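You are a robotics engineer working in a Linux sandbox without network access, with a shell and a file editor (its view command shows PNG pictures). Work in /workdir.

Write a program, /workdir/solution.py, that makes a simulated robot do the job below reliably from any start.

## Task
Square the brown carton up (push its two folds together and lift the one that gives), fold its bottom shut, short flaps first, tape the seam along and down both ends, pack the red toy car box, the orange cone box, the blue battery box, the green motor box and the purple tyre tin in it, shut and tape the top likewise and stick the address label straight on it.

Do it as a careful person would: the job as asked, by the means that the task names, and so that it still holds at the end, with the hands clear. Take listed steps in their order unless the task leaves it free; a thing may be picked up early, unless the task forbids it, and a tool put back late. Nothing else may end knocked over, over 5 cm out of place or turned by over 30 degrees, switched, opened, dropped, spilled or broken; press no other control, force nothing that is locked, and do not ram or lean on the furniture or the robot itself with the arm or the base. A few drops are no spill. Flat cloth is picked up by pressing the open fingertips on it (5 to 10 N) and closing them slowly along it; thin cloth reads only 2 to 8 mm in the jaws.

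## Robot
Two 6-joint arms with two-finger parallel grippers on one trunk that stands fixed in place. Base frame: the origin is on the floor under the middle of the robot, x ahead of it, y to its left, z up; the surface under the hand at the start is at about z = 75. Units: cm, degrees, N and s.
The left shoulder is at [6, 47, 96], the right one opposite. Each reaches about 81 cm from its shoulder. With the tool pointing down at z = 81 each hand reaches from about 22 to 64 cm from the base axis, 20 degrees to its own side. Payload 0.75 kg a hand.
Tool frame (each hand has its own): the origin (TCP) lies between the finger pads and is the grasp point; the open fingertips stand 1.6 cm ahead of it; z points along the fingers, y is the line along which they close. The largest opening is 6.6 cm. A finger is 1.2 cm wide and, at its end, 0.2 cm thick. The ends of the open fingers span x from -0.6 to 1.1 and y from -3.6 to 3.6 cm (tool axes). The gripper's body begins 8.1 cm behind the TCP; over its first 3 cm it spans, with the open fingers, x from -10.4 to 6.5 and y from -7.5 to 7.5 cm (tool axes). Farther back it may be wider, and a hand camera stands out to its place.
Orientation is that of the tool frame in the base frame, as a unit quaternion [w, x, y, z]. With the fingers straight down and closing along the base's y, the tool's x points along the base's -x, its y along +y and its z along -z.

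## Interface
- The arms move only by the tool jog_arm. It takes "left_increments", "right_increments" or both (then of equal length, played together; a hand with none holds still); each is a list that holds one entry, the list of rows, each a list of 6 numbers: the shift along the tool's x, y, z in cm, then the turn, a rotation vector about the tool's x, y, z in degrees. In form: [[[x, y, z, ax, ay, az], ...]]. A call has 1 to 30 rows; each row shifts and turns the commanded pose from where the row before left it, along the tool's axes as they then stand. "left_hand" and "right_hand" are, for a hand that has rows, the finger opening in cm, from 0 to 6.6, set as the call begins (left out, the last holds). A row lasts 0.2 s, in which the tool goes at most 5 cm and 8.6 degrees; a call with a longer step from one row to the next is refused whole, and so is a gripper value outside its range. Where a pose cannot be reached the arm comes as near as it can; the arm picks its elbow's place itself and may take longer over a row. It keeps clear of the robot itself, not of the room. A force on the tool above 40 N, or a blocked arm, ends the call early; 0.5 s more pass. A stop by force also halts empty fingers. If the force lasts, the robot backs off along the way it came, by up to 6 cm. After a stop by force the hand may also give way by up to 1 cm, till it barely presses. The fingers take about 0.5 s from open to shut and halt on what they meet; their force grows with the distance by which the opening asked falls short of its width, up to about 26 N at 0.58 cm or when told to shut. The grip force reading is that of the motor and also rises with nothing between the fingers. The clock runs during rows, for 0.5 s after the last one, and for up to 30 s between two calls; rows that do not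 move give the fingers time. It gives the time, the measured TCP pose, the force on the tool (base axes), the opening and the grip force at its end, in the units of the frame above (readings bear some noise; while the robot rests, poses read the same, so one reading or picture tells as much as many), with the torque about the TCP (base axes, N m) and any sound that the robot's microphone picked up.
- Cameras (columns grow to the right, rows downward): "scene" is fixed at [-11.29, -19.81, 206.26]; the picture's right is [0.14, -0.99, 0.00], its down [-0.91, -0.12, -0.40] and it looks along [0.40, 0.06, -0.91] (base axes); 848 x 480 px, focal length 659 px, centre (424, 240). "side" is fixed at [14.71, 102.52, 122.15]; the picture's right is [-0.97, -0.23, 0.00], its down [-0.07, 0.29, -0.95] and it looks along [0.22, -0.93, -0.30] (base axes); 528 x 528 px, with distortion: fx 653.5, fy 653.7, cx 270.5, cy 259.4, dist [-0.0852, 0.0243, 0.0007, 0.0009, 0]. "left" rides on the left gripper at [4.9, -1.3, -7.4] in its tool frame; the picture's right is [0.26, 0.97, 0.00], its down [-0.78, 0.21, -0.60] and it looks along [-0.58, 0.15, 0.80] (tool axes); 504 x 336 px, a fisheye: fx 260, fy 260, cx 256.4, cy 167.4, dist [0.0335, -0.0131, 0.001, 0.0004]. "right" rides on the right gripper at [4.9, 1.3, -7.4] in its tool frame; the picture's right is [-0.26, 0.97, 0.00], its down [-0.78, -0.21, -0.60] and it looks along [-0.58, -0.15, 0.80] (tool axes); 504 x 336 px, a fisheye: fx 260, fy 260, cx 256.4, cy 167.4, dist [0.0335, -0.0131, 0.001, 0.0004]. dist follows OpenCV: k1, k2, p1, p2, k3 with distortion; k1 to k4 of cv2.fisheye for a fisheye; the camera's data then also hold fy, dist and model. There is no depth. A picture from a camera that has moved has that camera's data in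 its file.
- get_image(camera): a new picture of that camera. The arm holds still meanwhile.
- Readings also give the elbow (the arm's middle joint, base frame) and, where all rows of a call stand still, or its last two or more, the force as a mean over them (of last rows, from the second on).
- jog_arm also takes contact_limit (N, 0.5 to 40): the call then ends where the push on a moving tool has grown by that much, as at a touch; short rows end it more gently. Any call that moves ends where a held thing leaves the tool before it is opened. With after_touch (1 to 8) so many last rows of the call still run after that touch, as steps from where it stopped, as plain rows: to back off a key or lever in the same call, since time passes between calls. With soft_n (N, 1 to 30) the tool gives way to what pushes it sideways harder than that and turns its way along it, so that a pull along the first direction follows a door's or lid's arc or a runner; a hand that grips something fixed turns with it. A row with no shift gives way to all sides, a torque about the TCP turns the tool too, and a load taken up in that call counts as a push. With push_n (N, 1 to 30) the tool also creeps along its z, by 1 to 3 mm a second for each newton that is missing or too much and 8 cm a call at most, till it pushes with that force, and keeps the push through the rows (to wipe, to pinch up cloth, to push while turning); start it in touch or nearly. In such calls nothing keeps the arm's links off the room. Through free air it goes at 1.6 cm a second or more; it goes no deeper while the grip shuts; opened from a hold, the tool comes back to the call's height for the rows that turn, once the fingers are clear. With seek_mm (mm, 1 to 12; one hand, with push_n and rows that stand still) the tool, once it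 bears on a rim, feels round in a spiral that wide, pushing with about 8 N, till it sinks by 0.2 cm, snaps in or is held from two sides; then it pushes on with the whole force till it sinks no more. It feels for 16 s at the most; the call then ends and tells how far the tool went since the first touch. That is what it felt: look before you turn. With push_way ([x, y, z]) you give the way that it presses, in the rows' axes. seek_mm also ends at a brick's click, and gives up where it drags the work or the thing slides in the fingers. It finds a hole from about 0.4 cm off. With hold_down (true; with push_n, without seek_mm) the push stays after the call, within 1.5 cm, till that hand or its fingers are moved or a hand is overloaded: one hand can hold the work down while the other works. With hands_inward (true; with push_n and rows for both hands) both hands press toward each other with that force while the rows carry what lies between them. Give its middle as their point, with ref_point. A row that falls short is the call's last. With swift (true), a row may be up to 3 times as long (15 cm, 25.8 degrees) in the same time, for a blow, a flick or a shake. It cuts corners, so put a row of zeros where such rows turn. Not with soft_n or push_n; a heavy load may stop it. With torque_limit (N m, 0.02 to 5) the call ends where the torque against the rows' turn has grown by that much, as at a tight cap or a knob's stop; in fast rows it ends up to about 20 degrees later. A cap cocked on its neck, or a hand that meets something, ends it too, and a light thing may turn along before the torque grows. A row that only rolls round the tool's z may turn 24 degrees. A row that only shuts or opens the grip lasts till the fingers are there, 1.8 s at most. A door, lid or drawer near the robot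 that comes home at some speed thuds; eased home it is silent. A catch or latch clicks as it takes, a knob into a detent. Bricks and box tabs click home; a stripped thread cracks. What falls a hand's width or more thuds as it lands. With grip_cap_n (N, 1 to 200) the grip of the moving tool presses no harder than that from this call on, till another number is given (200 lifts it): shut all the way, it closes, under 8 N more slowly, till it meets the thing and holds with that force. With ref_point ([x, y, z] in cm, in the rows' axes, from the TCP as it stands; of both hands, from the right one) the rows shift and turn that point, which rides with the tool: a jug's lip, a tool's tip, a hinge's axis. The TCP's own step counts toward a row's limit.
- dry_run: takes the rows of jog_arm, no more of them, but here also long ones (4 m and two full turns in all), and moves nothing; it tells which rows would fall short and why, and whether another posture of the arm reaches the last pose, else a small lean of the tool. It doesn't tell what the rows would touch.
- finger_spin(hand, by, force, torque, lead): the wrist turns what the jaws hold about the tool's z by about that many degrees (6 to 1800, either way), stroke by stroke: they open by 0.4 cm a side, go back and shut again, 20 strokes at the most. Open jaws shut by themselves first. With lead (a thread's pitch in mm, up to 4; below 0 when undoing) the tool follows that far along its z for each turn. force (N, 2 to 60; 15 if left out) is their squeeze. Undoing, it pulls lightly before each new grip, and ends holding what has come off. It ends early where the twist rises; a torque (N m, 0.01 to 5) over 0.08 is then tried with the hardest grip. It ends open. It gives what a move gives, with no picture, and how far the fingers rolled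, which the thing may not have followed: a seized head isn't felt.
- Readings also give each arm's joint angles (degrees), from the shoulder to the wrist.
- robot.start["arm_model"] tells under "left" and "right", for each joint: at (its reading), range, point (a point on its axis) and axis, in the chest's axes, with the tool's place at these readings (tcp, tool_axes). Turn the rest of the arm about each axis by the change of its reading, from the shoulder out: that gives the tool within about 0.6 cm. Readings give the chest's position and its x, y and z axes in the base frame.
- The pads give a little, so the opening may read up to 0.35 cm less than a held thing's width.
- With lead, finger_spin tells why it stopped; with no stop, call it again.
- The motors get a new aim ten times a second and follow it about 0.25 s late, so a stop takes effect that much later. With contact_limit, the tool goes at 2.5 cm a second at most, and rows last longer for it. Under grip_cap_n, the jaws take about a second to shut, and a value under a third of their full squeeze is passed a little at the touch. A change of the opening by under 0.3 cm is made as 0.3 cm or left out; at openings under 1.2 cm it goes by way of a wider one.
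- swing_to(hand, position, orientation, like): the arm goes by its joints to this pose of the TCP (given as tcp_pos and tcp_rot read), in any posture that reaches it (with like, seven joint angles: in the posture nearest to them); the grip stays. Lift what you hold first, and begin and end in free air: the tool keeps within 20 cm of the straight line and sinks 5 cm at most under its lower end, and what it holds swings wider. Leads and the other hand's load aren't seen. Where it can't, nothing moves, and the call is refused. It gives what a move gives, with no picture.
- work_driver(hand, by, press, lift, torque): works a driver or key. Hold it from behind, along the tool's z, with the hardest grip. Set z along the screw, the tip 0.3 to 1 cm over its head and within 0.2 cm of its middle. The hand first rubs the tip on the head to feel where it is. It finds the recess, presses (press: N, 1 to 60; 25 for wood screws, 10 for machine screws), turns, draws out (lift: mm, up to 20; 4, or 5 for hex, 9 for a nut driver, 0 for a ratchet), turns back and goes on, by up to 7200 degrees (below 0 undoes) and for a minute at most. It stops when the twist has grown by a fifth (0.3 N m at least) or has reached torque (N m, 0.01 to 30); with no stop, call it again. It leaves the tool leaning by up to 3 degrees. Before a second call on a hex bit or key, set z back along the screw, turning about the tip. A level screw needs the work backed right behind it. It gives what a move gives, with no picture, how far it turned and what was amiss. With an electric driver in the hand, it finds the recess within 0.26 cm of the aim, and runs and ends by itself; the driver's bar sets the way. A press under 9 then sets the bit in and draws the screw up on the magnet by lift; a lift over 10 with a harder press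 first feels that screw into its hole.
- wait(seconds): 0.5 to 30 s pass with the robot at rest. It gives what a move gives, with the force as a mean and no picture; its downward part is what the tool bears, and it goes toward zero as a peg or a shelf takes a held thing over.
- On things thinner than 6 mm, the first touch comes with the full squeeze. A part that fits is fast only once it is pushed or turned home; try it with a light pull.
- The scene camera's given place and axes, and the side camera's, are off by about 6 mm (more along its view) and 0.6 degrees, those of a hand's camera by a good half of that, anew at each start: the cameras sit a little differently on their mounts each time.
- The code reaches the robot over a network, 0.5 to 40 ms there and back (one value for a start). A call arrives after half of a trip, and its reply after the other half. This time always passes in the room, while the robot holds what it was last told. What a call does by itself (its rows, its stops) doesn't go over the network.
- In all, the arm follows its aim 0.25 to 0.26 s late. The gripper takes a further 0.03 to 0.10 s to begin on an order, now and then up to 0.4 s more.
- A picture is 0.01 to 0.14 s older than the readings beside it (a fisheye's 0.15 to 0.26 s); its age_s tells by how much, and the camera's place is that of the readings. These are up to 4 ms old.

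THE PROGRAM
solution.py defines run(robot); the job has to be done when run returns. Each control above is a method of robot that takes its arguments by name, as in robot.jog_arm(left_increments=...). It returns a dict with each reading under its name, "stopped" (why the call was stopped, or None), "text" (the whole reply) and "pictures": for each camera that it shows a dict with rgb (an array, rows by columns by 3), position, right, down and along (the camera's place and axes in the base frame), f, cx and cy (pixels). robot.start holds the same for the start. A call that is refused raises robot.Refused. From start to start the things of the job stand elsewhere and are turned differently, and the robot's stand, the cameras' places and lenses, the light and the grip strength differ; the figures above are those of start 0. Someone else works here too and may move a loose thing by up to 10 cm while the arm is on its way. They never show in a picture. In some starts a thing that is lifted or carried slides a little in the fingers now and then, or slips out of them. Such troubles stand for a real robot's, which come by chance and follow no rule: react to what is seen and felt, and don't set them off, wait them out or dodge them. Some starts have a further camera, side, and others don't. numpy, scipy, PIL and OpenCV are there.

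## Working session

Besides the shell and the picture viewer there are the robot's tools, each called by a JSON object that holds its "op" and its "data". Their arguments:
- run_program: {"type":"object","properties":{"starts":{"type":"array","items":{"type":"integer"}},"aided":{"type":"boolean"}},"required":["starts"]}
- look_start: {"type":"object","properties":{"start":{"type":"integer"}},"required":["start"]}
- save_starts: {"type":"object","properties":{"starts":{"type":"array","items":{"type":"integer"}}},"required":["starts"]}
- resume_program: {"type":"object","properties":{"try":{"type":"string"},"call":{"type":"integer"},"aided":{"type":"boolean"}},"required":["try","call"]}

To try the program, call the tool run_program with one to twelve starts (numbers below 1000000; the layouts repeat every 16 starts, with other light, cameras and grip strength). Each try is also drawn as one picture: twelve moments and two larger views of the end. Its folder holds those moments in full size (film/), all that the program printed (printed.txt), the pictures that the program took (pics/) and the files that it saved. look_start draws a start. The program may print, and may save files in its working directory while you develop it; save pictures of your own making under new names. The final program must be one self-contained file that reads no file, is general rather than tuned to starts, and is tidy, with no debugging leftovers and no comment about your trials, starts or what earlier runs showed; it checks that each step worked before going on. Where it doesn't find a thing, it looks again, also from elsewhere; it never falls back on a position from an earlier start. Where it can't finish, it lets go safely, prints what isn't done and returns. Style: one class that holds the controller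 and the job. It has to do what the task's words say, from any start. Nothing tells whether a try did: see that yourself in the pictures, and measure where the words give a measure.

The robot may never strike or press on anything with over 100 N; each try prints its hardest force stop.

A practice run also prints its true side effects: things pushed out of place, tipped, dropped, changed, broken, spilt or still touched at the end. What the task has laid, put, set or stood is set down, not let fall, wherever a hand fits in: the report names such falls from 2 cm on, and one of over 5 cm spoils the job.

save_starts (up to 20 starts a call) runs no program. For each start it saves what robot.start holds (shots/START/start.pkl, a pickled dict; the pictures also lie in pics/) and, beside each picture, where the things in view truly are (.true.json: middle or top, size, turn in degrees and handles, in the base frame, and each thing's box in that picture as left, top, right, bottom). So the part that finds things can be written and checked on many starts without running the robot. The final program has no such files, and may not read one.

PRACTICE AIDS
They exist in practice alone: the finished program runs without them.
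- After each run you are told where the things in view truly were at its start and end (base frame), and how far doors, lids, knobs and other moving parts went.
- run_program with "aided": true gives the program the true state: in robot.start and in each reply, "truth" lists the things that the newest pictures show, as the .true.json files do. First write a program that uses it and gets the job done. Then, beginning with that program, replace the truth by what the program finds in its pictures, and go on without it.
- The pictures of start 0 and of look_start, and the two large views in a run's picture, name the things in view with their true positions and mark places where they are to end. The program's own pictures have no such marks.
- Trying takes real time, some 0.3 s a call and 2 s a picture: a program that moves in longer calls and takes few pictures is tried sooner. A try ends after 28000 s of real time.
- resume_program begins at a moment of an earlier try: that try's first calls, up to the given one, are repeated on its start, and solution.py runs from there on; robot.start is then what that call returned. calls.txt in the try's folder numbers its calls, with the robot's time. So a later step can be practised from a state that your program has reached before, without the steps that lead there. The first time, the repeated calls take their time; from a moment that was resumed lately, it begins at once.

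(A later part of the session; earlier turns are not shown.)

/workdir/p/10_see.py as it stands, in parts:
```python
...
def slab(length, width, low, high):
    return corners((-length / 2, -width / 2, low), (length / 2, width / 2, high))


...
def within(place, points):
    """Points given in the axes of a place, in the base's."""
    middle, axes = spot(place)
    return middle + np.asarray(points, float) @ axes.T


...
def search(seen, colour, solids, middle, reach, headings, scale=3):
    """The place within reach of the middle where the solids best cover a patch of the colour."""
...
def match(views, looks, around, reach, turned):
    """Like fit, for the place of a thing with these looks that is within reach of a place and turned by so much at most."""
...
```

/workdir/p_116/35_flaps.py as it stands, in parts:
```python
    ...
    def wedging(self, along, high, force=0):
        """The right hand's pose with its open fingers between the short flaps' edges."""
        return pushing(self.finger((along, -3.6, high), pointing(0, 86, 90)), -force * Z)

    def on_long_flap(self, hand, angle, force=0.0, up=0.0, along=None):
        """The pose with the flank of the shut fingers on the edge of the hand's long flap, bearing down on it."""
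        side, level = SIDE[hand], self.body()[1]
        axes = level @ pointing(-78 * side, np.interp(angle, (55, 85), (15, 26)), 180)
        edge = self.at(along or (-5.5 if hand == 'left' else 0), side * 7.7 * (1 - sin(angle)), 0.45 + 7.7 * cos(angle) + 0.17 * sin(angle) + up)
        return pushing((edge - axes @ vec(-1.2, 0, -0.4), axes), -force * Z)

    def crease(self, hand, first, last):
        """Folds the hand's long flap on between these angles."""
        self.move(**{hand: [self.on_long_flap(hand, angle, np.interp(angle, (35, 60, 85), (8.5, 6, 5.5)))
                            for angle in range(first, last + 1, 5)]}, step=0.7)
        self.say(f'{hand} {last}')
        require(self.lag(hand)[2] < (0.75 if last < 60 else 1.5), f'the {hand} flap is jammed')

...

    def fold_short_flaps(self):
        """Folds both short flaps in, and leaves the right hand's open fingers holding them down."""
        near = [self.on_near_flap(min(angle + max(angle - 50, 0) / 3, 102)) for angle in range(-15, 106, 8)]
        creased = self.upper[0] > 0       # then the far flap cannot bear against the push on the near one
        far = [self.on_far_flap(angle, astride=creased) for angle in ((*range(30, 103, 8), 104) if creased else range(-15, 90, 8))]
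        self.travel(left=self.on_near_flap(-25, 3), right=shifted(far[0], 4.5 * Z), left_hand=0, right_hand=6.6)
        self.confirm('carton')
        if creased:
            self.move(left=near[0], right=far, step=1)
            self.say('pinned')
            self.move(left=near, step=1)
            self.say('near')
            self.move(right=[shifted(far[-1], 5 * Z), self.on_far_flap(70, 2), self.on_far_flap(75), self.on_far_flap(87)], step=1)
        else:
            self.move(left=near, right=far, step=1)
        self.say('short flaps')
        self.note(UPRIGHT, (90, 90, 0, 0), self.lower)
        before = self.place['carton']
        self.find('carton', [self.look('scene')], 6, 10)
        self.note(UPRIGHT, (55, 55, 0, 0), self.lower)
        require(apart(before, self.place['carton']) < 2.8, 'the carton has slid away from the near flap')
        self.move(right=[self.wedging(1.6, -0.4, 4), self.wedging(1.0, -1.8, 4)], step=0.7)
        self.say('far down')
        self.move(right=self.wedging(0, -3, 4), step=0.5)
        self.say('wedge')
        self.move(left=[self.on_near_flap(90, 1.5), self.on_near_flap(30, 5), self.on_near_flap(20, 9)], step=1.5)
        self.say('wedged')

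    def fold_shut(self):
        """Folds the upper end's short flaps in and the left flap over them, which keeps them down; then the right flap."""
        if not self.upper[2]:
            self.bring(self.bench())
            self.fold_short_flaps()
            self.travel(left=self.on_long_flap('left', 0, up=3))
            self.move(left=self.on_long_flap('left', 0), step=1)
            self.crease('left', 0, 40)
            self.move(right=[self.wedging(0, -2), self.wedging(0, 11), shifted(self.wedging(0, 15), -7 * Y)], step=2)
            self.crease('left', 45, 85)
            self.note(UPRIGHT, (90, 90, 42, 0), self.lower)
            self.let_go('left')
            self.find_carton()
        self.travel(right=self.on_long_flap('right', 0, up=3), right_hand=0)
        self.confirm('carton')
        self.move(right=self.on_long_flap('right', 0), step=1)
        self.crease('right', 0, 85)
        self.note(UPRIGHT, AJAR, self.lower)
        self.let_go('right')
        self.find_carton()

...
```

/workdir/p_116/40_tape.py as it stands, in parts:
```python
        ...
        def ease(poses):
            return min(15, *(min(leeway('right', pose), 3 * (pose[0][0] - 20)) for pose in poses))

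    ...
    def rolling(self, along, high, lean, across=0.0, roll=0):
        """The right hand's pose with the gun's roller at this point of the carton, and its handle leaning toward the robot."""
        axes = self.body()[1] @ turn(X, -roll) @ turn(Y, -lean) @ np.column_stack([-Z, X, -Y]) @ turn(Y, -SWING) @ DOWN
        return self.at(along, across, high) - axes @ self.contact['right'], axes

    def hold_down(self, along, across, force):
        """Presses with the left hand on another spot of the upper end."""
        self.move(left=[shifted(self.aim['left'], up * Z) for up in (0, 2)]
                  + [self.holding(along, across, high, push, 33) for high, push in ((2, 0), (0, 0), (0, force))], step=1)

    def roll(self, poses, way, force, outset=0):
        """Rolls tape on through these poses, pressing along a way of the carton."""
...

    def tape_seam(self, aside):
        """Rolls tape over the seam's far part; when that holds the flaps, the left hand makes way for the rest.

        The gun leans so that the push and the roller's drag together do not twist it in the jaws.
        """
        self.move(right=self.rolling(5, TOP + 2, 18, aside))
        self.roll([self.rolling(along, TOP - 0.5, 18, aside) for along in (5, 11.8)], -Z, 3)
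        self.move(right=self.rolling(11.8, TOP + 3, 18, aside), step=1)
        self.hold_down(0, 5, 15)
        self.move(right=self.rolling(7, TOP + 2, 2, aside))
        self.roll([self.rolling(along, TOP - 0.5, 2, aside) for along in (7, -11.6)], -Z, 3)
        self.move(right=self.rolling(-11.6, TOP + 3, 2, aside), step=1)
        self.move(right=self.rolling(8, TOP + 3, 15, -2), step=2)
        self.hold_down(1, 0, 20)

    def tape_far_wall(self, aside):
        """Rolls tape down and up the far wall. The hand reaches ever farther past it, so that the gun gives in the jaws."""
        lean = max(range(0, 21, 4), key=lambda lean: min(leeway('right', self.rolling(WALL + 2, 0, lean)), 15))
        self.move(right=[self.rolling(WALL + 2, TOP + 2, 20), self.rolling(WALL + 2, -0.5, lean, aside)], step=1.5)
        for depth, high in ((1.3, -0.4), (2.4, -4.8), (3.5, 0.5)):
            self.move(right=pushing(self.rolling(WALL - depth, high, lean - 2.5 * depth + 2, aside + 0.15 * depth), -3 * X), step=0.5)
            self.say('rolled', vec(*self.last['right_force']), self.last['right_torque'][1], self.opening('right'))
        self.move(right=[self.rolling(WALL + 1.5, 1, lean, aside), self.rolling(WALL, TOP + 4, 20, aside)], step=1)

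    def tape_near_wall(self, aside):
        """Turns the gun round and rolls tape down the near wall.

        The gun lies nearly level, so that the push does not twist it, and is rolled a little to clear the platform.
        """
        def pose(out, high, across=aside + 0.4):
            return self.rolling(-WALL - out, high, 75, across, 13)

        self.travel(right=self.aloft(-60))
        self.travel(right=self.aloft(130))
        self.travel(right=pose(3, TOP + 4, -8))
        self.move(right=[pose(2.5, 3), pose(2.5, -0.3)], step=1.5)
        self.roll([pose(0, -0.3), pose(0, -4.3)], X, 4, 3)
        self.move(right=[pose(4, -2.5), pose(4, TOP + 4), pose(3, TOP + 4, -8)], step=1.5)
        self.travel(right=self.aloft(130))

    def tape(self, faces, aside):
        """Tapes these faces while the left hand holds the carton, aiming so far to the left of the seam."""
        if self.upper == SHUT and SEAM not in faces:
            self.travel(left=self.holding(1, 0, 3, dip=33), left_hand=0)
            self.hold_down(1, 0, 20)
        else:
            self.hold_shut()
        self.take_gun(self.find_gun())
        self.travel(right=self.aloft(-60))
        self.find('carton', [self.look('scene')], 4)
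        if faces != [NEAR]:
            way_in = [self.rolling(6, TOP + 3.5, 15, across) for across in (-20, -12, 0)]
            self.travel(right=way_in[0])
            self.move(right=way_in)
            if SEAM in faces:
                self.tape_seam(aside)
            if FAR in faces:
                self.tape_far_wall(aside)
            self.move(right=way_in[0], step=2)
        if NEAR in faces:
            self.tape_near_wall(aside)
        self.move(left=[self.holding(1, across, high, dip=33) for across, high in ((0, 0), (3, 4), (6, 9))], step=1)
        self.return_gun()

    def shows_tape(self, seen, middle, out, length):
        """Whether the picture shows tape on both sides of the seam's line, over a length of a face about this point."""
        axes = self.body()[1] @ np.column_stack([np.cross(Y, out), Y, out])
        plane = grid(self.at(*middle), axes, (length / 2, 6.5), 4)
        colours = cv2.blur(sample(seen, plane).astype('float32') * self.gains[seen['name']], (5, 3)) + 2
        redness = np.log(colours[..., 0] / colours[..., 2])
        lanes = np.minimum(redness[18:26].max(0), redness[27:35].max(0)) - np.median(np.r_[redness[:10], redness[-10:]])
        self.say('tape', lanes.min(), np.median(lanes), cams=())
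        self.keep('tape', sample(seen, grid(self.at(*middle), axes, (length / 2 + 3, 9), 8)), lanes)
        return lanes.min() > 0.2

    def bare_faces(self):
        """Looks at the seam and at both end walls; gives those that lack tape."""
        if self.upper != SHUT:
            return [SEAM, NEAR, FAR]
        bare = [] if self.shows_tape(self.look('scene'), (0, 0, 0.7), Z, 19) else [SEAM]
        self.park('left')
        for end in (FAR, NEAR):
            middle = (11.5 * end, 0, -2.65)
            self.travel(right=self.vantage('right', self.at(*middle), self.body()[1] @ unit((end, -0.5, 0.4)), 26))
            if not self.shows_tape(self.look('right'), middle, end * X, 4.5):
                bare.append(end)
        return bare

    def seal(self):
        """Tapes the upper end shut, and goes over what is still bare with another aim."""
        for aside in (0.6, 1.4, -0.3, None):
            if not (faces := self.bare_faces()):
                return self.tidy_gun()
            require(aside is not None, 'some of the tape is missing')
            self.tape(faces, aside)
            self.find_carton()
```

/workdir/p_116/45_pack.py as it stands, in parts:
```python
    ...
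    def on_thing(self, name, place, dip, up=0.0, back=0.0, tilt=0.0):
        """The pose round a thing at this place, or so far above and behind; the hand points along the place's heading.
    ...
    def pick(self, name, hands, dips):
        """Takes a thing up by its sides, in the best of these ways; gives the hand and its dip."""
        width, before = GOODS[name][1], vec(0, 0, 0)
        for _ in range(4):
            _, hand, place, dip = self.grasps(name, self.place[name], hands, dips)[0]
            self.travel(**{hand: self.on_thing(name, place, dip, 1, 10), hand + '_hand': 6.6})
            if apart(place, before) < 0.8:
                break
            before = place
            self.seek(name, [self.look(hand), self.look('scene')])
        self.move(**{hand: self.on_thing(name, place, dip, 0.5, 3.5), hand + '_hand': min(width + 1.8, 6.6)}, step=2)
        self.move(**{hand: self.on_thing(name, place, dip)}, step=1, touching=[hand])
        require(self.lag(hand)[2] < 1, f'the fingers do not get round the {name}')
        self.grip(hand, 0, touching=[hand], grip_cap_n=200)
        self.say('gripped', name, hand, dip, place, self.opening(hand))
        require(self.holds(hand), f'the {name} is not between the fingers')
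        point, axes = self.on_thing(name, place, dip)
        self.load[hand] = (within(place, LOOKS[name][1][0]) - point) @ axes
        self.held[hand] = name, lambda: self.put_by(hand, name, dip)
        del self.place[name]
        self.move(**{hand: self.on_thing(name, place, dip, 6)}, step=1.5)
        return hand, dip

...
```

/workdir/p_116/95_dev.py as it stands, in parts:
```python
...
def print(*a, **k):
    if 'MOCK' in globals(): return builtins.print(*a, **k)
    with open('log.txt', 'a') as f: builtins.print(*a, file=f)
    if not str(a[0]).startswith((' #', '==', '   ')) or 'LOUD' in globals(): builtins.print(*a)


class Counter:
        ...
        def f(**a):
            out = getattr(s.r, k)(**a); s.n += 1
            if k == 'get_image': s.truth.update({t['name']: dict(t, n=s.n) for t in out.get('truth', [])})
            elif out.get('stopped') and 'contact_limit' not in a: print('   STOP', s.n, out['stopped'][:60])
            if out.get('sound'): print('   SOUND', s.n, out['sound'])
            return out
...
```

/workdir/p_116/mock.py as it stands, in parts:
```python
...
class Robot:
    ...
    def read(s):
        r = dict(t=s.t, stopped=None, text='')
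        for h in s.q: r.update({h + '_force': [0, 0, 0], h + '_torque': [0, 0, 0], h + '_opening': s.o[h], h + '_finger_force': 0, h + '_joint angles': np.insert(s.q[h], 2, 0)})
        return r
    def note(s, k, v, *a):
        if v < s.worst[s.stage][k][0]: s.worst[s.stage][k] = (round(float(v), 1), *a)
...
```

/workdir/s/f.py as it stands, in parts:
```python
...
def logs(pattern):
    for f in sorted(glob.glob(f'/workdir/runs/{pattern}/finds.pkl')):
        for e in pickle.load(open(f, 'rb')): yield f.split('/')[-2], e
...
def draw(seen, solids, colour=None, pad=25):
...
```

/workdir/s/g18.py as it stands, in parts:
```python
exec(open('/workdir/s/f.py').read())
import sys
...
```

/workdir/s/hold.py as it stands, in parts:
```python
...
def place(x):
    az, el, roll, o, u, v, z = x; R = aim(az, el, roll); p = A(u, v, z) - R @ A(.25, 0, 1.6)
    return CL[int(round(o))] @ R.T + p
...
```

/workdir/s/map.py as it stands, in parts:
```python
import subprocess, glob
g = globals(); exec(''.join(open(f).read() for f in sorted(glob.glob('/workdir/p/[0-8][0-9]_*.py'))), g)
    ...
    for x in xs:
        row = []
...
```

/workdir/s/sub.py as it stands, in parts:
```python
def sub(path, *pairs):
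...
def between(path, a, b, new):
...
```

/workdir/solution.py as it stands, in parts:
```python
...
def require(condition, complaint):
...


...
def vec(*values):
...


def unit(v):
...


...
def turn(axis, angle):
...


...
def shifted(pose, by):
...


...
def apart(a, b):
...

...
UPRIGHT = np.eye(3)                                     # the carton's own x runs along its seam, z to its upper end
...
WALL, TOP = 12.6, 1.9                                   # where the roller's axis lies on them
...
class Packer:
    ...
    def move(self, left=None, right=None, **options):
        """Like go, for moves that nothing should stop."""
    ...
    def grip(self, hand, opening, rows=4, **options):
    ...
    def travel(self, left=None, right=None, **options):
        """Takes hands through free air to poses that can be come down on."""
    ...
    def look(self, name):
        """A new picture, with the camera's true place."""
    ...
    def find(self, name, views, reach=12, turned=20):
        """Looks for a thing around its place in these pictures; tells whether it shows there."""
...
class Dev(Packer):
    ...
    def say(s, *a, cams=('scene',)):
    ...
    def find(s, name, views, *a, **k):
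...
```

View /workdir/v/a.png

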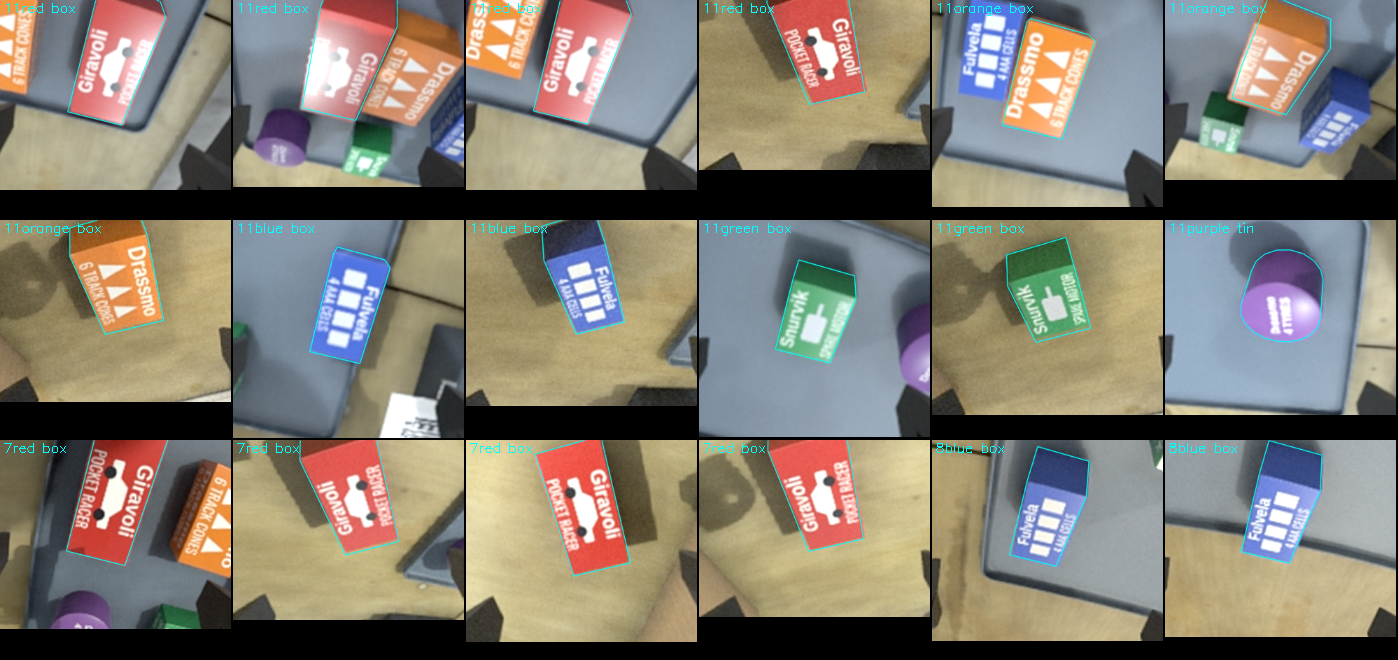

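```bash
cd /workdir && cat > s/g19.py <<'E'
import re,glob,sys
for run in sorted(glob.glob(f'/workdir/runs/{sys.argv[1]}')):
    cur=[];n=0
    for l in open(run+'/log.txt'):
        m=re.search(r'(pressed|rolled).*roller\[([^]]*)\] lean \[([^]]*)\] swing (\S+)',l)
        if m and float(m[3].split()[0])<50:
            v=[x.split() for x in re.findall(r'\[([^],]*)\]',l)]; f=v[1] if m[1]=='pressed' else v[0]; r=m[2].split()
            yaw=re.search(r'\] (\S+) t\d',l); yaw=yaw[1] if yaw else ''
            if float(r[2])>1 and float(r[0])<12.6: cur.append(f"{r[1]}({f[2]})"+(f"y{yaw}" if m[1]=='pressed' else ''))
            else: cur.append(f"F{r[1]},{r[2]},{m[3].split()[0]}({f[0]})")
        if re.match(r' #\d+ tape [-0-9]',l):
            n+=1
            if cur and n%3!=0: cur.append('>'+l.split()[2])
            if cur and n%3==0: print(run[23:],' '.join(cur)); cur=[]
E
python s/g19.py '116_*'; grep -E 'confirm|closed|^==|found carton' runs/116_start11/log.txt | sed -n '/== 10/,$p' | head -14 | cut -c1-140;  grep -E '^ #[0-9]+ (short flaps|wedge|far down|left|right|pinned|near)' runs/116_start11/log.txt | tail -14 | cut -c1-140 | sed 's/  */ /g'
```

```text
10 1.6(0.6)y169.0 F1.,0.9,20.3(-4.2) 1.1(4.7)y169.0 1.(-0.5) F0.8,-1.7,2.9(16.4) F1.1,-5.9,4.2(6.) F1.1,-1.,4.2(-5.5) >0.72 >0.74
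10 1.6(1.8)y175.0 1.2(-2.8) 1.1(2.4)y175.0 F0.7,1.,1.(5.7) F0.8,-1.4,3.4(17.7) F1.1,-5.6,3.9(5.3) F1.2,-0.8,4.5(-0.2) >0.72 >0.74
11 -0.(2.9)y173.0 F-0.3,0.9,20.5(-1.6) -0.5(-1.3)y173.0 -0.3(-1.1) F-0.8,-1.4,2.9(18.6) F-0.7,-5.7,3.5(3.) F-0.5,-0.9,4.1(-5.4) >0.64 >0.42
11 -0.8(2.3)y-21.0 -1.1(-3.7) -1.(2.5)y-21.0 -1.(-1.8) F-0.6,-1.6,2.8(12.5) F-0.2,-5.8,3.9(5.2) F-0.1,-1.4,3.9(6.5) >0.55 >-0.01
11 F0.6,-1.4,2.2(13.9) F1.3,-5.7,2.9(5.7) F1.5,-1.2,2.9(5.9) >0.56 >-0.0
11 F-0.9,-1.2,2.4(14.7) F-0.3,-5.5,3.3(5.6) F-0.1,-1.1,3.8(5.2) >0.56 >-0.02
11 F-0.5,-1.7,2.8(13.) F0.4,-6.1,3.5(6.4) F0.6,-1.4,3.3(4.9) >0.57 >-0.0
11 F0.3,-1.4,2.6(12.5) F1.1,-5.7,2.7(3.9) F1.2,-1.2,3.3(5.1) >0.56 >0.0
11 F-1.2,-1.1,2.1(12.7) F-0.7,-5.6,3.1(5.1) F-0.5,-1.1,3.7(4.8) >0.57 >0.83
13 0.9(2.1)y169.0 F0.2,0.7,19.3(-5.1) 0.5(6.7)y169.0 F0.4,1.,0.5(6.1) F0.2,-1.4,1.(19.8) F0.3,-5.9,2.8(7.7) F0.3,-0.8,2.9(-8.7) >0.76 >0.44
14 -0.(0.7)y170.0 F-0.3,0.3,19.4(-5.8) -0.3(3.5)y170.0 F-0.6,1.,0.2(7.3) F-0.1,-1.6,2.4(18.7) F0.4,-5.9,3.3(7.5) F0.7,-0.8,4.(-7.6) >0.72 >0.41
14 -0.(2.)y-24.0 -0.4(-3.1) -0.2(1.8)y-24.0 -0.5(-3.5) F-0.5,-1.3,2.4(14.) F-0.1,-5.4,2.6(6.) F0.3,-1.,1.9(5.6) >0.71 >0.36
3 -0.(1.1)y169.0 F-0.6,0.7,20.4(-5.3) 0.2(7.)y169.0 -0.2(-0.3) F-0.2,-1.3,2.5(17.2) F-0.,-5.5,3.6(6.) F0.1,-0.7,4.4(-7.7) >0.73 >0.43
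3 0.4(2.7)y-15.0 0.(-3.1) -0.(2.5)y-15.0 F-0.3,1.,0.4(6.3) F-0.2,-1.1,1.9(15.9) F0.1,-5.5,3.(6.2) F0.4,-1.,3.(5.5) >0.72 >0.49
5 1.5(2.4)y171.0 0.6(-4.6) 0.8(3.4)y171.0 0.6(-0.5) F0.7,-1.1,3.(17.9) F1.,-5.6,3.6(7.1) F0.8,-0.2,5.(-9.2) >0.77 >0.62
7 1.5(2.1)y169.0 F0.8,0.8,19.5(-4.2) 1.1(0.5)y169.0 F0.4,1.,0.8(7.1) F0.6,-1.4,2.6(20.) F0.7,-5.5,3.1(6.8) F0.7,-0.6,3.8(-8.2) >0.69 >0.44
8 1.5(2.9)y168.0 1.7(3.) 1.(1.5)y168.0 F0.2,0.9,-1.7(6.1) F0.8,-1.7,2.3(15.5) F1.4,-5.9,3.9(5.) F1.8,-0.9,3.8(-4.9) >0.66 >0.47
8 1.5(0.1)y-8.0 1.3(-3.3) 1.(1.9)y-8.0 F0.1,1.,-1.2(5.8) F1.,-1.4,2.(16.2) F2.1,-5.5,3.1(4.6) F1.9,-1.1,3.8(5.8) >0.65 >0.49
== 10 packing the purple tin #683 t=1126
 #689 found carton [ 36.1 -19.5   1.6] 0.2 C[35.4, -12.0, 80.2] -1.0 t89 bb=89 ft=-2
 #691 confirm 0.06 0.79714966 l[ 0.1 -0.   0.6] r[0.  0.1 0.3]  
 #704 found carton [ 38.3 -12.5  -3.4] 0.0 C[38.3, -5.3, 80.2] -6.0 t89 bb=89 ft=-1
 #706 confirm 0.14 0.38778782 l[ 0.2 -0.3  0.2] r[-0.   0.   0.3]  
 #709 found carton [ 38.2 -12.3  -5.6] 0.2 C[38.3, -5.3, 80.2] -7.0 t90 bb=90 ft=-1 lb=90 lt=110 lw=87 rt=91 rw=87
 #733 found carton [ 37.8 -16.4  -8.4] 4.1 C[38.3, -9.2, 80.2] -11.0 t90 ft=12 lt=88 rt=66
 #739 found carton [ 37.8 -16.4  -8.7] 0.1 C[38.3, -9.2, 80.2] -11.0 t90 ft=12 lt=88 rt=66
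 #741 confirm 0.11 0.3663025 l[-0.1 -0.   0.1] r[ 0.3 -0.1  0.2]  
 #748 found carton [ 37.8 -16.3 -10.4] 0.1 C[38.3, -9.2, 80.2] -11.0 t90 bb=90 ft=13 lb=90 lt=110 lw=87 rb=90 rt=91 rw=87
 #769 found carton [ 35.9 -18.8 -23.2] 3.2 C[38.2, -12.0, 80.2] -25.0 t90 ft=46 rt=84 rw=87
 #772 confirm 0.06 0.3302002 l[-0.3  0.1 -0.1] r[-0.  -0.  -0.1]  
 #783 found carton [ 36.2 -18.9 -23.1] 0.3 C[38.6, -12.2, 80.2] -24.0 t90 bt=42 ft=43 lt=87 lw=89 rt=87
== 11 folding its top shut #783 t=1296
 #707 short flaps l[ 0. -0.3 0.9] r[ 0.3 -0.3 0. ] C[38.3, -5.3, 80.2] -7.0 t90 bb=90 ft=-1 lb=90 lt=110 lw=87 rt=91 
 #710 far down l[ 0.1 -0.2 1. ] r[-0.1 -0.1 -0.2] C[39.0, -6.6, 80.3] -13.0 t90 bb=90 ft=-1 lb=90 lt=109 lw=87 rt=108 
 #712 wedge l[ 0.1 -0.2 1. ] r[-0. -0.1 -0.2] C[39.0, -6.6, 80.2] -13.0 t90 bb=90 fb=90 lb=90 lt=110 lw=87 rt=108 
 #714 wedged l[-0. 0.1 -0.2] r[-0.1 -0.2 -0.4] C[39.0, -6.6, 80.3] -13.0 t90 bb=90 fb=90 lb=90 lt=111 rb=90 rt=108 
 #718 left 40 l[-0.1 0.1 0.9] r[ 0.1 -0.6 -0.6] C[39.1, -6.8, 80.2] -12.0 t90 bb=90 fb=90 ft=36 lt=113 rb=90 rt=107 
 #742 pinned l[ 0. -0.1 0.1] r[ 0.3 -0.5 0.3] C[38.3, -9.2, 80.3] -11.0 t90 ft=13 lt=88 lw=87 rb=90 rt=104 rw=87 
 #744 near l[ 0.3 -0.1 0.8] r[ 0.2 -0.4 0.3] C[38.3, -9.2, 80.2] -11.0 t90 ft=13 lb=90 lt=110 lw=87 rb=90 rt=104 rw=87 
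 #746 short flaps l[ 0.2 -0.1 0.9] r[-0.2 -0.3 -0.3] C[38.3, -9.2, 80.2] -11.0 t90 bb=90 ft=13 lb=90 lt=110 lw=87 rt=91 
 #749 far down l[ 0.3 -0. 0.9] r[-0.1 -0.2 -0. ] C[38.6, -9.9, 80.2] -14.0 t90 bb=90 ft=13 lb=90 lt=109 lw=87 rt=106 
 #751 wedge l[ 0.3 -0. 0.8] r[-0.2 -0.3 -0.2] C[38.6, -9.8, 80.2] -14.0 t90 bb=90 ft=13 lb=90 lt=110 lw=87 rt=106 
 #753 wedged l[ 0.1 -0.1 -0.5] r[-0.2 -0.3 -0.3] C[38.6, -9.9, 80.3] -14.0 t90 bb=90 fb=90 lb=90 lt=110 rb=90 rt=106 
 #757 left 40 l[ 0.1 0.4 -0.8] r[-0.2 -0.4 -0.4] C[38.6, -9.8, 80.2] -14.0 t90 bb=90 fb=90 ft=54 lt=111 rb=90 rt=106 
 #760 left 85 l[-0.5 0. 0.2] r[-0.1 0.1 0. ] C[38.1, -12.2, 80.2] -24.0 t90 fb=90 ft=90 lb=90 lt=90 lw=87 rt=90 
 #774 right 85 l[-0.2 0.2 0. ] r[-0.2 0.1 -0.3] C[38.6, -12.2, 80.2] -24.0 t90 bb=90 bt=86 fb=90 ft=43 lt=89 lw=89 rt=90 
```

```bash
cd /workdir && for r in 116_start3 116_start7 116_start8 116_start10 116_start14 111_start1 111_start2 111_start4; do echo "$r: $(sed -n '/== 10/,/== 11/p' runs/$r/log.txt | grep -E '^ #[0-9]+ (short flaps|wedge|far down|left|right|pinned|near)|While' | sed -E 's/^ #[0-9]+ ([a-z 0-9]+) l\[.*C\[([-0-9.]+), ([-0-9.]+), [0-9.]+\] ([-0-9.]+) .*/\1 \2,\3,\4/; s/While.*/FAIL/' | tr '\n' '|')"; done; sed -n '/== 10/,/While/p' runs/116_start10/log.txt | cut -c1-150 | sed 's/  */ /g' | tail -8
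```

```text
116_start3: short flaps 41.3,-4.7,-8.0|far down 41.5,-5.1,-9.0|wedge 41.4,-5.1,-9.0|wedged 41.3,-5.1,-9.0|left 40 41.2,-5.1,-9.0|left 85 41.4,-6.1,-16.0|right 85 41.5,-6.1,-16.0|
116_start7: short flaps 41.8,-4.6,-8.0|far down 41.9,-5.1,-9.0|wedge 41.9,-5.1,-10.0|wedged 41.9,-5.1,-10.0|left 40 42.0,-5.1,-10.0|left 85 42.9,-7.4,-23.0|right 85 43.0,-7.4,-23.0|
116_start8: short flaps 39.5,-4.7,-8.0|far down 39.6,-5.5,-9.0|wedge 39.6,-5.5,-9.0|wedged 39.6,-5.5,-9.0|left 40 39.6,-5.9,-8.0|left 85 39.2,-6.0,-9.0|right 85 39.4,-6.0,-9.0|
116_start10: short flaps 41.6,-4.1,-7.0|far down 41.8,-4.7,-10.0|wedge 41.7,-4.7,-10.0|wedged 41.7,-4.7,-10.0|left 40 41.7,-4.9,-9.0|FAIL|pinned 40.3,-19.6,175.0|near 40.3,-19.4,175.0|short flaps 40.3,-19.4,175.0|far down 40.2,-19.6,175.0|wedge 40.2,-19.6,175.0|wedged 40.2,-19.6,175.0|left 40 40.1,-19.6,175.0|left 85 39.7,-19.6,174.0|right 85 40.2,-18.8,175.0|
116_start14: short flaps 41.2,-4.8,-9.0|far down 41.5,-5.4,-12.0|wedge 41.5,-5.4,-12.0|wedged 41.5,-5.4,-12.0|left 40 41.5,-5.4,-12.0|left 85 42.4,-7.1,-24.0|right 85 42.5,-7.1,-24.0|
111_start1: short flaps 41.8,-4.1,-8.0|far down 41.9,-4.3,-10.0|wedge 41.9,-4.3,-10.0|wedged 41.9,-4.3,-10.0|left 40 41.9,-4.3,-10.0|left 85 41.8,-4.3,-11.0|right 85 41.9,-4.4,-11.0|
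111_start2: short flaps 39.0,-4.3,-7.0|far down 39.2,-4.9,-9.0|wedge 39.2,-4.9,-9.0|wedged 39.1,-4.9,-9.0|left 40 39.2,-5.0,-8.0|left 85 38.9,-4.9,-7.0|right 85 39.2,-5.0,-7.0|
111_start4: short flaps 42.1,-4.5,-8.0|far down 42.1,-4.6,-9.0|wedge 42.1,-4.6,-9.0|wedged 42.1,-4.6,-9.0|left 40 42.1,-4.6,-9.0|left 85 42.3,-5.0,-12.0|right 85 42.8,-4.8,-12.0|
 #700 short flaps l[-0. -0.2 0.4] r[-0. -0.3 -0.6] C[41.6, -4.1, 80.2] -7.0 t89 bb=89 ft=-1 lb=90 lt=104 lw=89 rt=98 
 #702 found carton [ 40.8 -11.8 -7.4] 0.4 C[41.6, -4.1, 80.2] -7.0 t89 bb=89 ft=-1 lb=90 lt=104 lw=89 rt=98 rw=89
 #703 far down l[-0. -0.2 0.5] r[-0.1 -0.2 -0.4] C[41.8, -4.7, 80.5] -10.0 t91 bb=89 ft=-1 lb=90 lt=104 lw=89 rt=109 
 #705 wedge l[-0.1 -0.1 0.3] r[ 0.2 -0.3 -0.4] C[41.7, -4.7, 80.5] -10.0 t91 bb=89 fb=90 lb=90 lt=108 lw=89 rt=110 
 #707 wedged l[ 0.1 -0. -0.2] r[ 0. -0.3 -0.6] C[41.7, -4.7, 80.5] -10.0 t91 bb=89 fb=90 lb=90 lt=110 rb=90 rt=110 
 #711 left 40 l[-0. 0. -0.2] r[ 0. -0.4 -0.7] C[41.7, -4.9, 80.2] -9.0 t89 bb=89 fb=90 ft=40 lt=112 rb=90 rt=110 
 STOP 713 stopped in row 7 (right hand): the arm was blocked (hand on 
While folding its top shut: an arm was stopped on its way (stopped in row 7 (right hand): the arm was blocked (hand on something outside); the command
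```

```bash
cd /workdir && ls runs/116_start11/pics | grep right | awk 'NR>0' | wc -l; python - <<'E'
import glob,cv2,numpy as np
fs=sorted(glob.glob('/workdir/runs/116_start11/pics/*_right.png'),key=lambda f:int(f.split('/')[-1].split('_')[0]))
print([f.split('/')[-1] for f in fs[-4:]])
g=sorted(glob.glob('/workdir/runs/116_start14/pics/*_right.png'),key=lambda f:int(f.split('/')[-1].split('_')[0]))
cv2.imwrite('/workdir/v/a.png',np.hstack([cv2.imread(f) for f in (fs[-1],fs[-2],g[-2])]))
E
```

```text
220
['1563_right.png', '1598_right.png', '1604_right.png', '1608_right.png']
```

View /workdir/v/a.png

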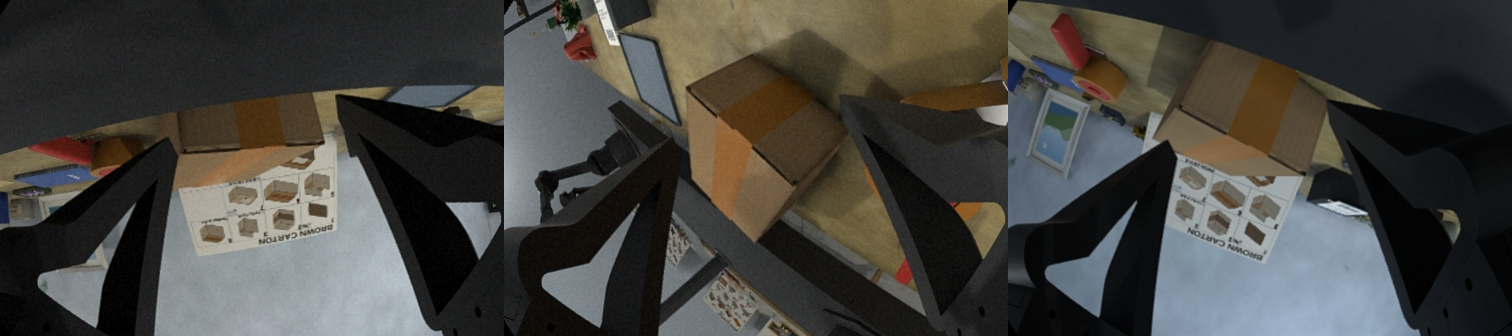

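```bash
cd /workdir && cat > /tmp/v.py <<'E'
exec(open('/workdir/s/f.py').read())
es=[e for r,e in logs('116_start7') if e[0]=='say']
k=[i for i,e in enumerate(es) if e[1]=='closed'][1]
ims=[]
for e in es[k-4:k-2]+es[k+3:k+7]:
    v=e[2]; ims.append(cv2.putText(draw(v,[within((40,-15,-22),slab(34,34,10,10.1))]),e[1],(3,12),0,.45,(0,255,255)))
tile(ims,3)
E
python /tmp/v.py
```

```text
(no output)
```

View /workdir/v/a.png

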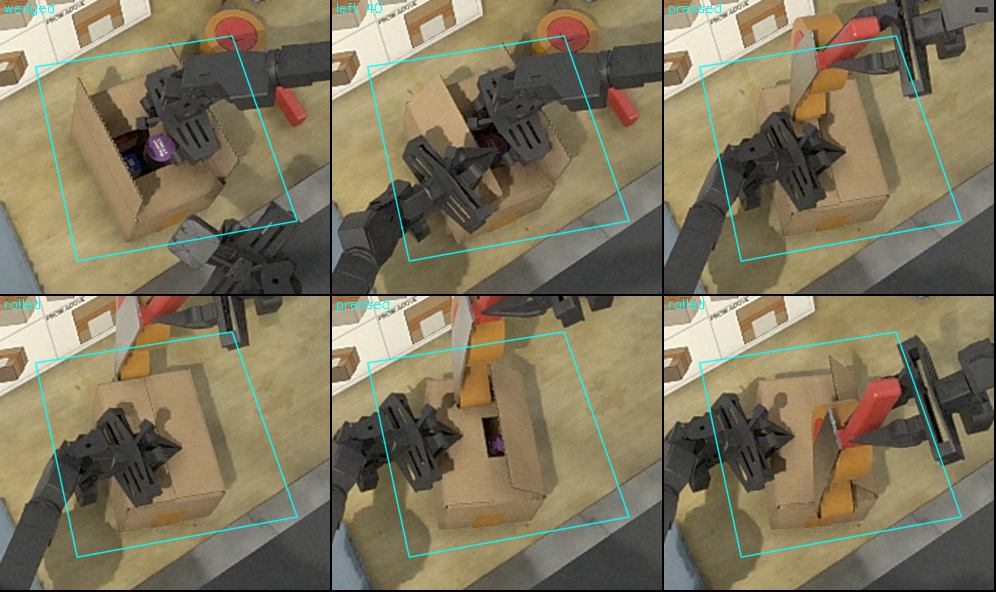

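```bash
cd /workdir && cat > /tmp/e.py <<'E'
exec(open('s/sub.py').read())
between('40_tape.py','    def tape_seam(self, aside):','    def tape_far_wall','''    def tack(self, aside):
        """Rolls tape over the seam's far part, with other aims if none shows there; gives the aim that laid it.

        The gun leans so that the push and the roller's drag together do not twist it in the jaws.
        """
        for aim in aside + vec(0, -1.3, 1.3):
            self.move(right=[self.rolling(6, TOP + 3.5, 15), self.rolling(5, TOP + 2, 18, aim)])
            self.roll([self.rolling(along, TOP - 0.5, 18, aim) for along in (5, 11.8)], -Z, 3)
            self.move(right=[self.rolling(11.8, TOP + 3, 18, aim), self.rolling(6, TOP + 3.5, 15, -15)], step=1.5)
            if self.shows_tape(self.look('scene'), (8, 0, 0.7), Z, 3):
                return aim
        return aside

    def tape_seam(self, aside):
        """Now that the far part's tape holds the flaps, the left hand makes way for the rest to be rolled on."""
        self.hold_down(0, 5, 15)
        self.move(right=[self.rolling(6, TOP + 3.5, 15), self.rolling(7, TOP + 2, 2, aside)])
        self.roll([self.rolling(along, TOP - 0.5, 2, aside) for along in (7, -11.6)], -Z, 3)
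        self.move(right=self.rolling(-11.6, TOP + 3, 2, aside), step=1)
        self.move(right=self.rolling(8, TOP + 3, 15, -2), step=2)
        self.hold_down(1, 0, 20)

''')
sub('40_tape.py',
("((1.3, -0.4), (2.4, -4.8), (3.5, 0.5))","((1.3, -0.4), (2.4, -4.8), (3.5, 1.4))"),
("self.rolling(WALL + 1.5, 1, lean, aside)","self.rolling(WALL + 1.5, TOP + 0.5, lean, aside)"),
("Turns the gun round and rolls tape down the near wall.","Turns the gun round and rolls tape down and up the near wall."),
("""        self.move(right=[pose(2.5, 3), pose(2.5, -0.3)], step=1.5)
        self.roll([pose(0, -0.3), pose(0, -4.3)], X, 4, 3)
        self.move(right=[pose(4, -2.5), pose(4, TOP + 4), pose(3, TOP + 4, -8)], step=1.5)
""","""        self.move(right=[pose(2.5, 3), pose(2.5, -0.6)], step=1.5)
        self.roll([pose(0, high) for high in (-0.6, -4.1, 1.8)], X, 6.5, 5)
        self.move(right=[pose(4, TOP + 1), pose(4, TOP + 4), pose(3, TOP + 4, -8)], step=1.5)
"""),
("""                self.tape_seam(aside)
""","""                aside = self.tack(aside)
                self.tape_seam(aside)
"""),
("np.median(np.r_[redness[:10], redness[-10:]])","np.percentile(np.r_[redness[:10], redness[-10:]], 70)"),
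("unit((end, -0.5, 0.4))","unit((end, -0.5, 0.6 - 0.2 * end))"),
("(0.6, 1.4, -0.3, None)","(0.4, -0.6, 1.4, None)"),
)
sub('35_flaps.py',
("(0.75 if last < 60 else 1.5)","(1.2 if last < 60 else 1.5)"),
("""        self.note(UPRIGHT, (90, 90, 0, 0), self.lower)
        before = self.place['carton']
        self.find('carton', [self.look('scene')], 6, 10)
        self.note(UPRIGHT, (55, 55, 0, 0), self.lower)
        require(apart(before, self.place['carton']) < 2.8, 'the carton has slid away from the near flap')
""","""        require(self.slid() < 2.8, 'the carton has slid away from the near flap')
"""),
("""    def fold_short_flaps(self):
""",'''    def slid(self):
        """Finds the carton anew while its short flaps are held down; tells how far it has slid."""
        before = self.place['carton']
        self.note(UPRIGHT, (90, 90, 0, 0), self.lower)
        self.find('carton', [self.look('scene')], 6, 10)
        self.note(UPRIGHT, (55, 55, 0, 0), self.lower)
        return apart(before, self.place['carton'])

    def fold_short_flaps(self):
'''),
("""            self.travel(left=self.on_long_flap('left', 0, up=3))
            self.move(left=self.on_long_flap('left', 0), step=1)
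            self.crease('left', 0, 40)
            self.move(right=[self.wedging(0, -2), self.wedging(0, 11), shifted(self.wedging(0, 15), -7 * Y)], step=2)
            self.crease('left', 45, 85)
""","""            try:
                self.slid()
                self.travel(left=self.on_long_flap('left', 0, up=3))
                self.move(left=self.on_long_flap('left', 0), step=1)
                self.crease('left', 0, 40)
            finally:
                self.grip('right', 2)       # open, the fingers would jam between the rising flaps
                self.say('closed wedge')
                self.move(right=[self.wedging(0, -2), self.wedging(0, 11), shifted(self.wedging(0, 15), -7 * Y)], step=2)
            self.say('out')
            self.crease('left', 45, 85)
"""))
sub('45_pack.py',
("""        self.move(**{hand: self.on_thing(name, place, dip, 0.5, 3.5), hand + '_hand': min(width + 1.8, 6.6)}, step=2)
        self.move(**{hand: self.on_thing(name, place, dip)}, step=1, touching=[hand])
""","""        place = max((place + turn(Z, place[2]) @ (side * Y) for side in (0, -0.5, 0.5)),
                    key=lambda place: min(self.ease(hand, name, place, dip), 3))
        self.move(**{hand: self.on_thing(name, place, dip, 0.5, 3.5), hand + '_hand': min(width + 1.8, 6.6)}, step=2)
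        self.move(**{hand: self.on_thing(name, place, dip)}, step=1, touching=[hand], contact_limit=22)
"""))
E
python /tmp/e.py; p/b; N=10 python p/mock.py 7 11 | cut -c1-170 | grep -E '^(3|4|11|12|time|Trace|.*Error)| *(3|4) '; echo "LAST = 13; TRIES = 1; LOUD = 1" >> solution.py
```

```text
11 FAIL packing the red box 193 an arm was stopped on its way (touch)
3 ts bottom shut lim=((16.8,l,4,1105),11) arms=((0.6,1105),11) room=((8.6,l,1128,tabl),11) speed=((-10.9,l,1128),11)
4 ing its bottom lim=((13.5,r,5,1411),7) arms=((1.7,1365),7) room=((-2.7,r,1237,tabl),7) speed=((-11.1,r,1386),7)
time 419
```

```bash
cd /workdir && grep -n "contact_limit" p/mock.py | cut -c1-200; sed -i "s/'contact_limit' in \([a-z]*\)/\1.get('contact_limit', 99) < 20/" p/mock.py; grep -n "contact_limit" p/mock.py | cut -c1-200
```

```text
25:        for i in range(n if 'contact_limit' not in k else (n + 1) // 2):
40:        s.t += .2 * n + .5; r = s.read(); r['stopped'] = 'touch' if 'contact_limit' in k else None; return r
25:        for i in range(n if 'contact_limit' not in k else (n + 1) // 2):
40:        s.t += .2 * n + .5; r = s.read(); r['stopped'] = 'touch' if k.get('contact_limit', 99) < 20 else None; return r
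```

```bash
cd /workdir && sed -i "s/if 'contact_limit' not in k else/if k.get('contact_limit', 99) > 20 else/" p/mock.py; p/b; N=10 python p/mock.py 7 11 | cut -c1-170 | grep -E 'FAIL|^(11|12|time)'; echo "LAST = 13; TRIES = 1" >> solution.py; ls runs/116_start7/*.pkl; nproc
```

```text
11 g its top shut lim=((18.8,l,4,1105),11) arms=((0.8,1158),7) room=((2.5,l,1137,plat),11) speed=((-11.6,l,1128),11)
12 taping its top lim=((17.4,l,1,1353),7) arms=((1.6,1365),7) room=((-2.7,r,1237,tabl),7) speed=((-9.9,r,1473),11)
time 1051
runs/116_start7/finds.pkl
runs/116_start7/state_103.pkl
runs/116_start7/state_1047.pkl
runs/116_start7/state_146.pkl
runs/116_start7/state_40.pkl
runs/116_start7/state_592.pkl
runs/116_start7/state_629.pkl
runs/116_start7/state_743.pkl
runs/116_start7/state_804.pkl
runs/116_start7/state_86.pkl
runs/116_start7/state_867.pkl
runs/116_start7/state_925.pkl
runs/116_start7/state_986.pkl
2
```

{"op": "resume_program", "data": {"try": "116_start7", "call": 986, "aided": true}}

```text
start 7: the program ran to its end; ended at 2154 s after 206 calls; force stops 0; side effects: none; picture: runs/117_start7/film.png
truly, at the start (base frame, cm): brown carton middle [43.2, -3.4, 75.2], turned -74.0 degrees; red toy car box middle [32.9, 17.5, 77.2], turned -9.0 degrees; brown carton inside top [38.9, -4.6, 82.8], turned -74.0 degrees; orange cone box middle [33.7, 24.9, 77.0], turned -9.0 degrees; blue battery box middle [37.9, 31.2, 77.2], turned -9.0 degrees; green motor box middle [44.9, 24.1, 76.9], turned -9.0 degrees; purple tyre tin middle [44.0, 16.2, 77.2], turned -9.0 degrees; address label middle [60.9, 18.4, 82.5], turned -97.0 degrees; grey order tray middle [38.7, 23.5, 75.6], turned -9.0 degrees; remote control middle [61.2, 44.0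, 76.3], turned -86.0 degrees; plastic pot plant middle [61.4, 53.4, 82.3], turned -90.0 degrees; brown carton left bottom flap middle [34.1, -2.3, 75.8], turned to 0.0 degrees (shut 90.0, open 0.0); brown carton front bottom flap middle [34.7, -5.8, 75.2], turned to 0.0 degrees (shut 90.0, open 0.0); label feeder middle [63.5, 18.1, 78.7], turned -97.0 degrees; brown carton left wall middle [42.3, 0.0, 75.8], turned to 2.0 degrees (shut 90.0, open 0.0); plush bee middle [71.7, 31.7, 77.8]
truly, at the end (base frame, cm): brown carton middle [42.0, -5.1, 80.2], turned -9.0 degrees; red toy car box middle [46.9, -10.7, 77.5], turned -95.0 degrees; brown carton inside top [40.7, -12.7, 75.8], turned -9.0 degrees; orange cone box middle [35.9, -8.5, 77.3], turned 78.0 degrees; blue battery box middle [41.5, -9.1, 77.2], turned 81.0 degrees; green motor box middle [35.2, -16.1, 77.2], turned -99.0 degrees; purple tyre tin middle [40.9, -16.8, 77.2], turned -8.0 degrees; address label middle [60.9, 18.4, 82.5], turned -97.0 degrees; red tape gun middle [47.6, -41.2, 77.9], turned -9.0 degrees; brown carton back wall middle [39.8, -20.3, 80.2], turned to 91.1 degrees (shut 90.0, open 0.0); brown carton back top flap middle [40.4, -16.5, 85.3], turned to 89.8 degrees (shut 90.0, open 0.0); brown carton back bottom flap middle [40.4, -16.5, 75.2], turned to 90.0 degrees (shut 90.0, open 0.0); notebook middle [63.0, -63.0, 75.6], turned -6.0 degrees; brown carton left top flap middle [33.6, -11.5, 84.9], turned to 90.0 degrees (shut 90.0, open 0.0); brown carton right top flap middle [48.1, -13.9, 84.9], turned to 90.0 degrees (shut 90.0, open 0.0); brown carton left wall middle [29.8, -10.9, 80.2], turned to 88.9 degrees (shut 90.0, open 0.0)
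truly, parts that move: brown carton left bottom flap turns from 90 (shut) to 0 (open) degrees: 0 at the start, 0 to 112.5 on the way, 89.7 at the end; brown carton front bottom flap turns from 90 (shut) to 0 (open) degrees: 0 at the start, -3.5 to 90.4 on the way, 90 at the end; brown carton left wall turns from 90 (shut) to 0 (open) degrees: 2 at the start, 2 to 90 on the way, 88.9 at the end; brown carton back bottom flap turns from 90 (shut) to 0 (open) degrees: 0 at the start, -1.5 to 90.4 on the way, 90 at the end; brown carton right bottom flap turns from 90 (shut) to 0 (open) degrees: -0 at the start, -0 to 92.4 on the way, 89.7 at the end; brown carton left top flap turns from 90 (shut) to 0 (open) degrees: 0 at the start, 0 to 110.9 on the way, 90 at the end; brown carton front top flap turns from 90 (shut) to 0 (open) degrees: 0 at the start, -4.5 to 90.4 on the way, 90.3 at the end; brown carton back wall turns from 90 (shut) to 0 (open) degrees: 178 at the start, 90 to 178 on the way, 91.1 at the end
from 116_start7/state_986.pkl
ALL DONE
```

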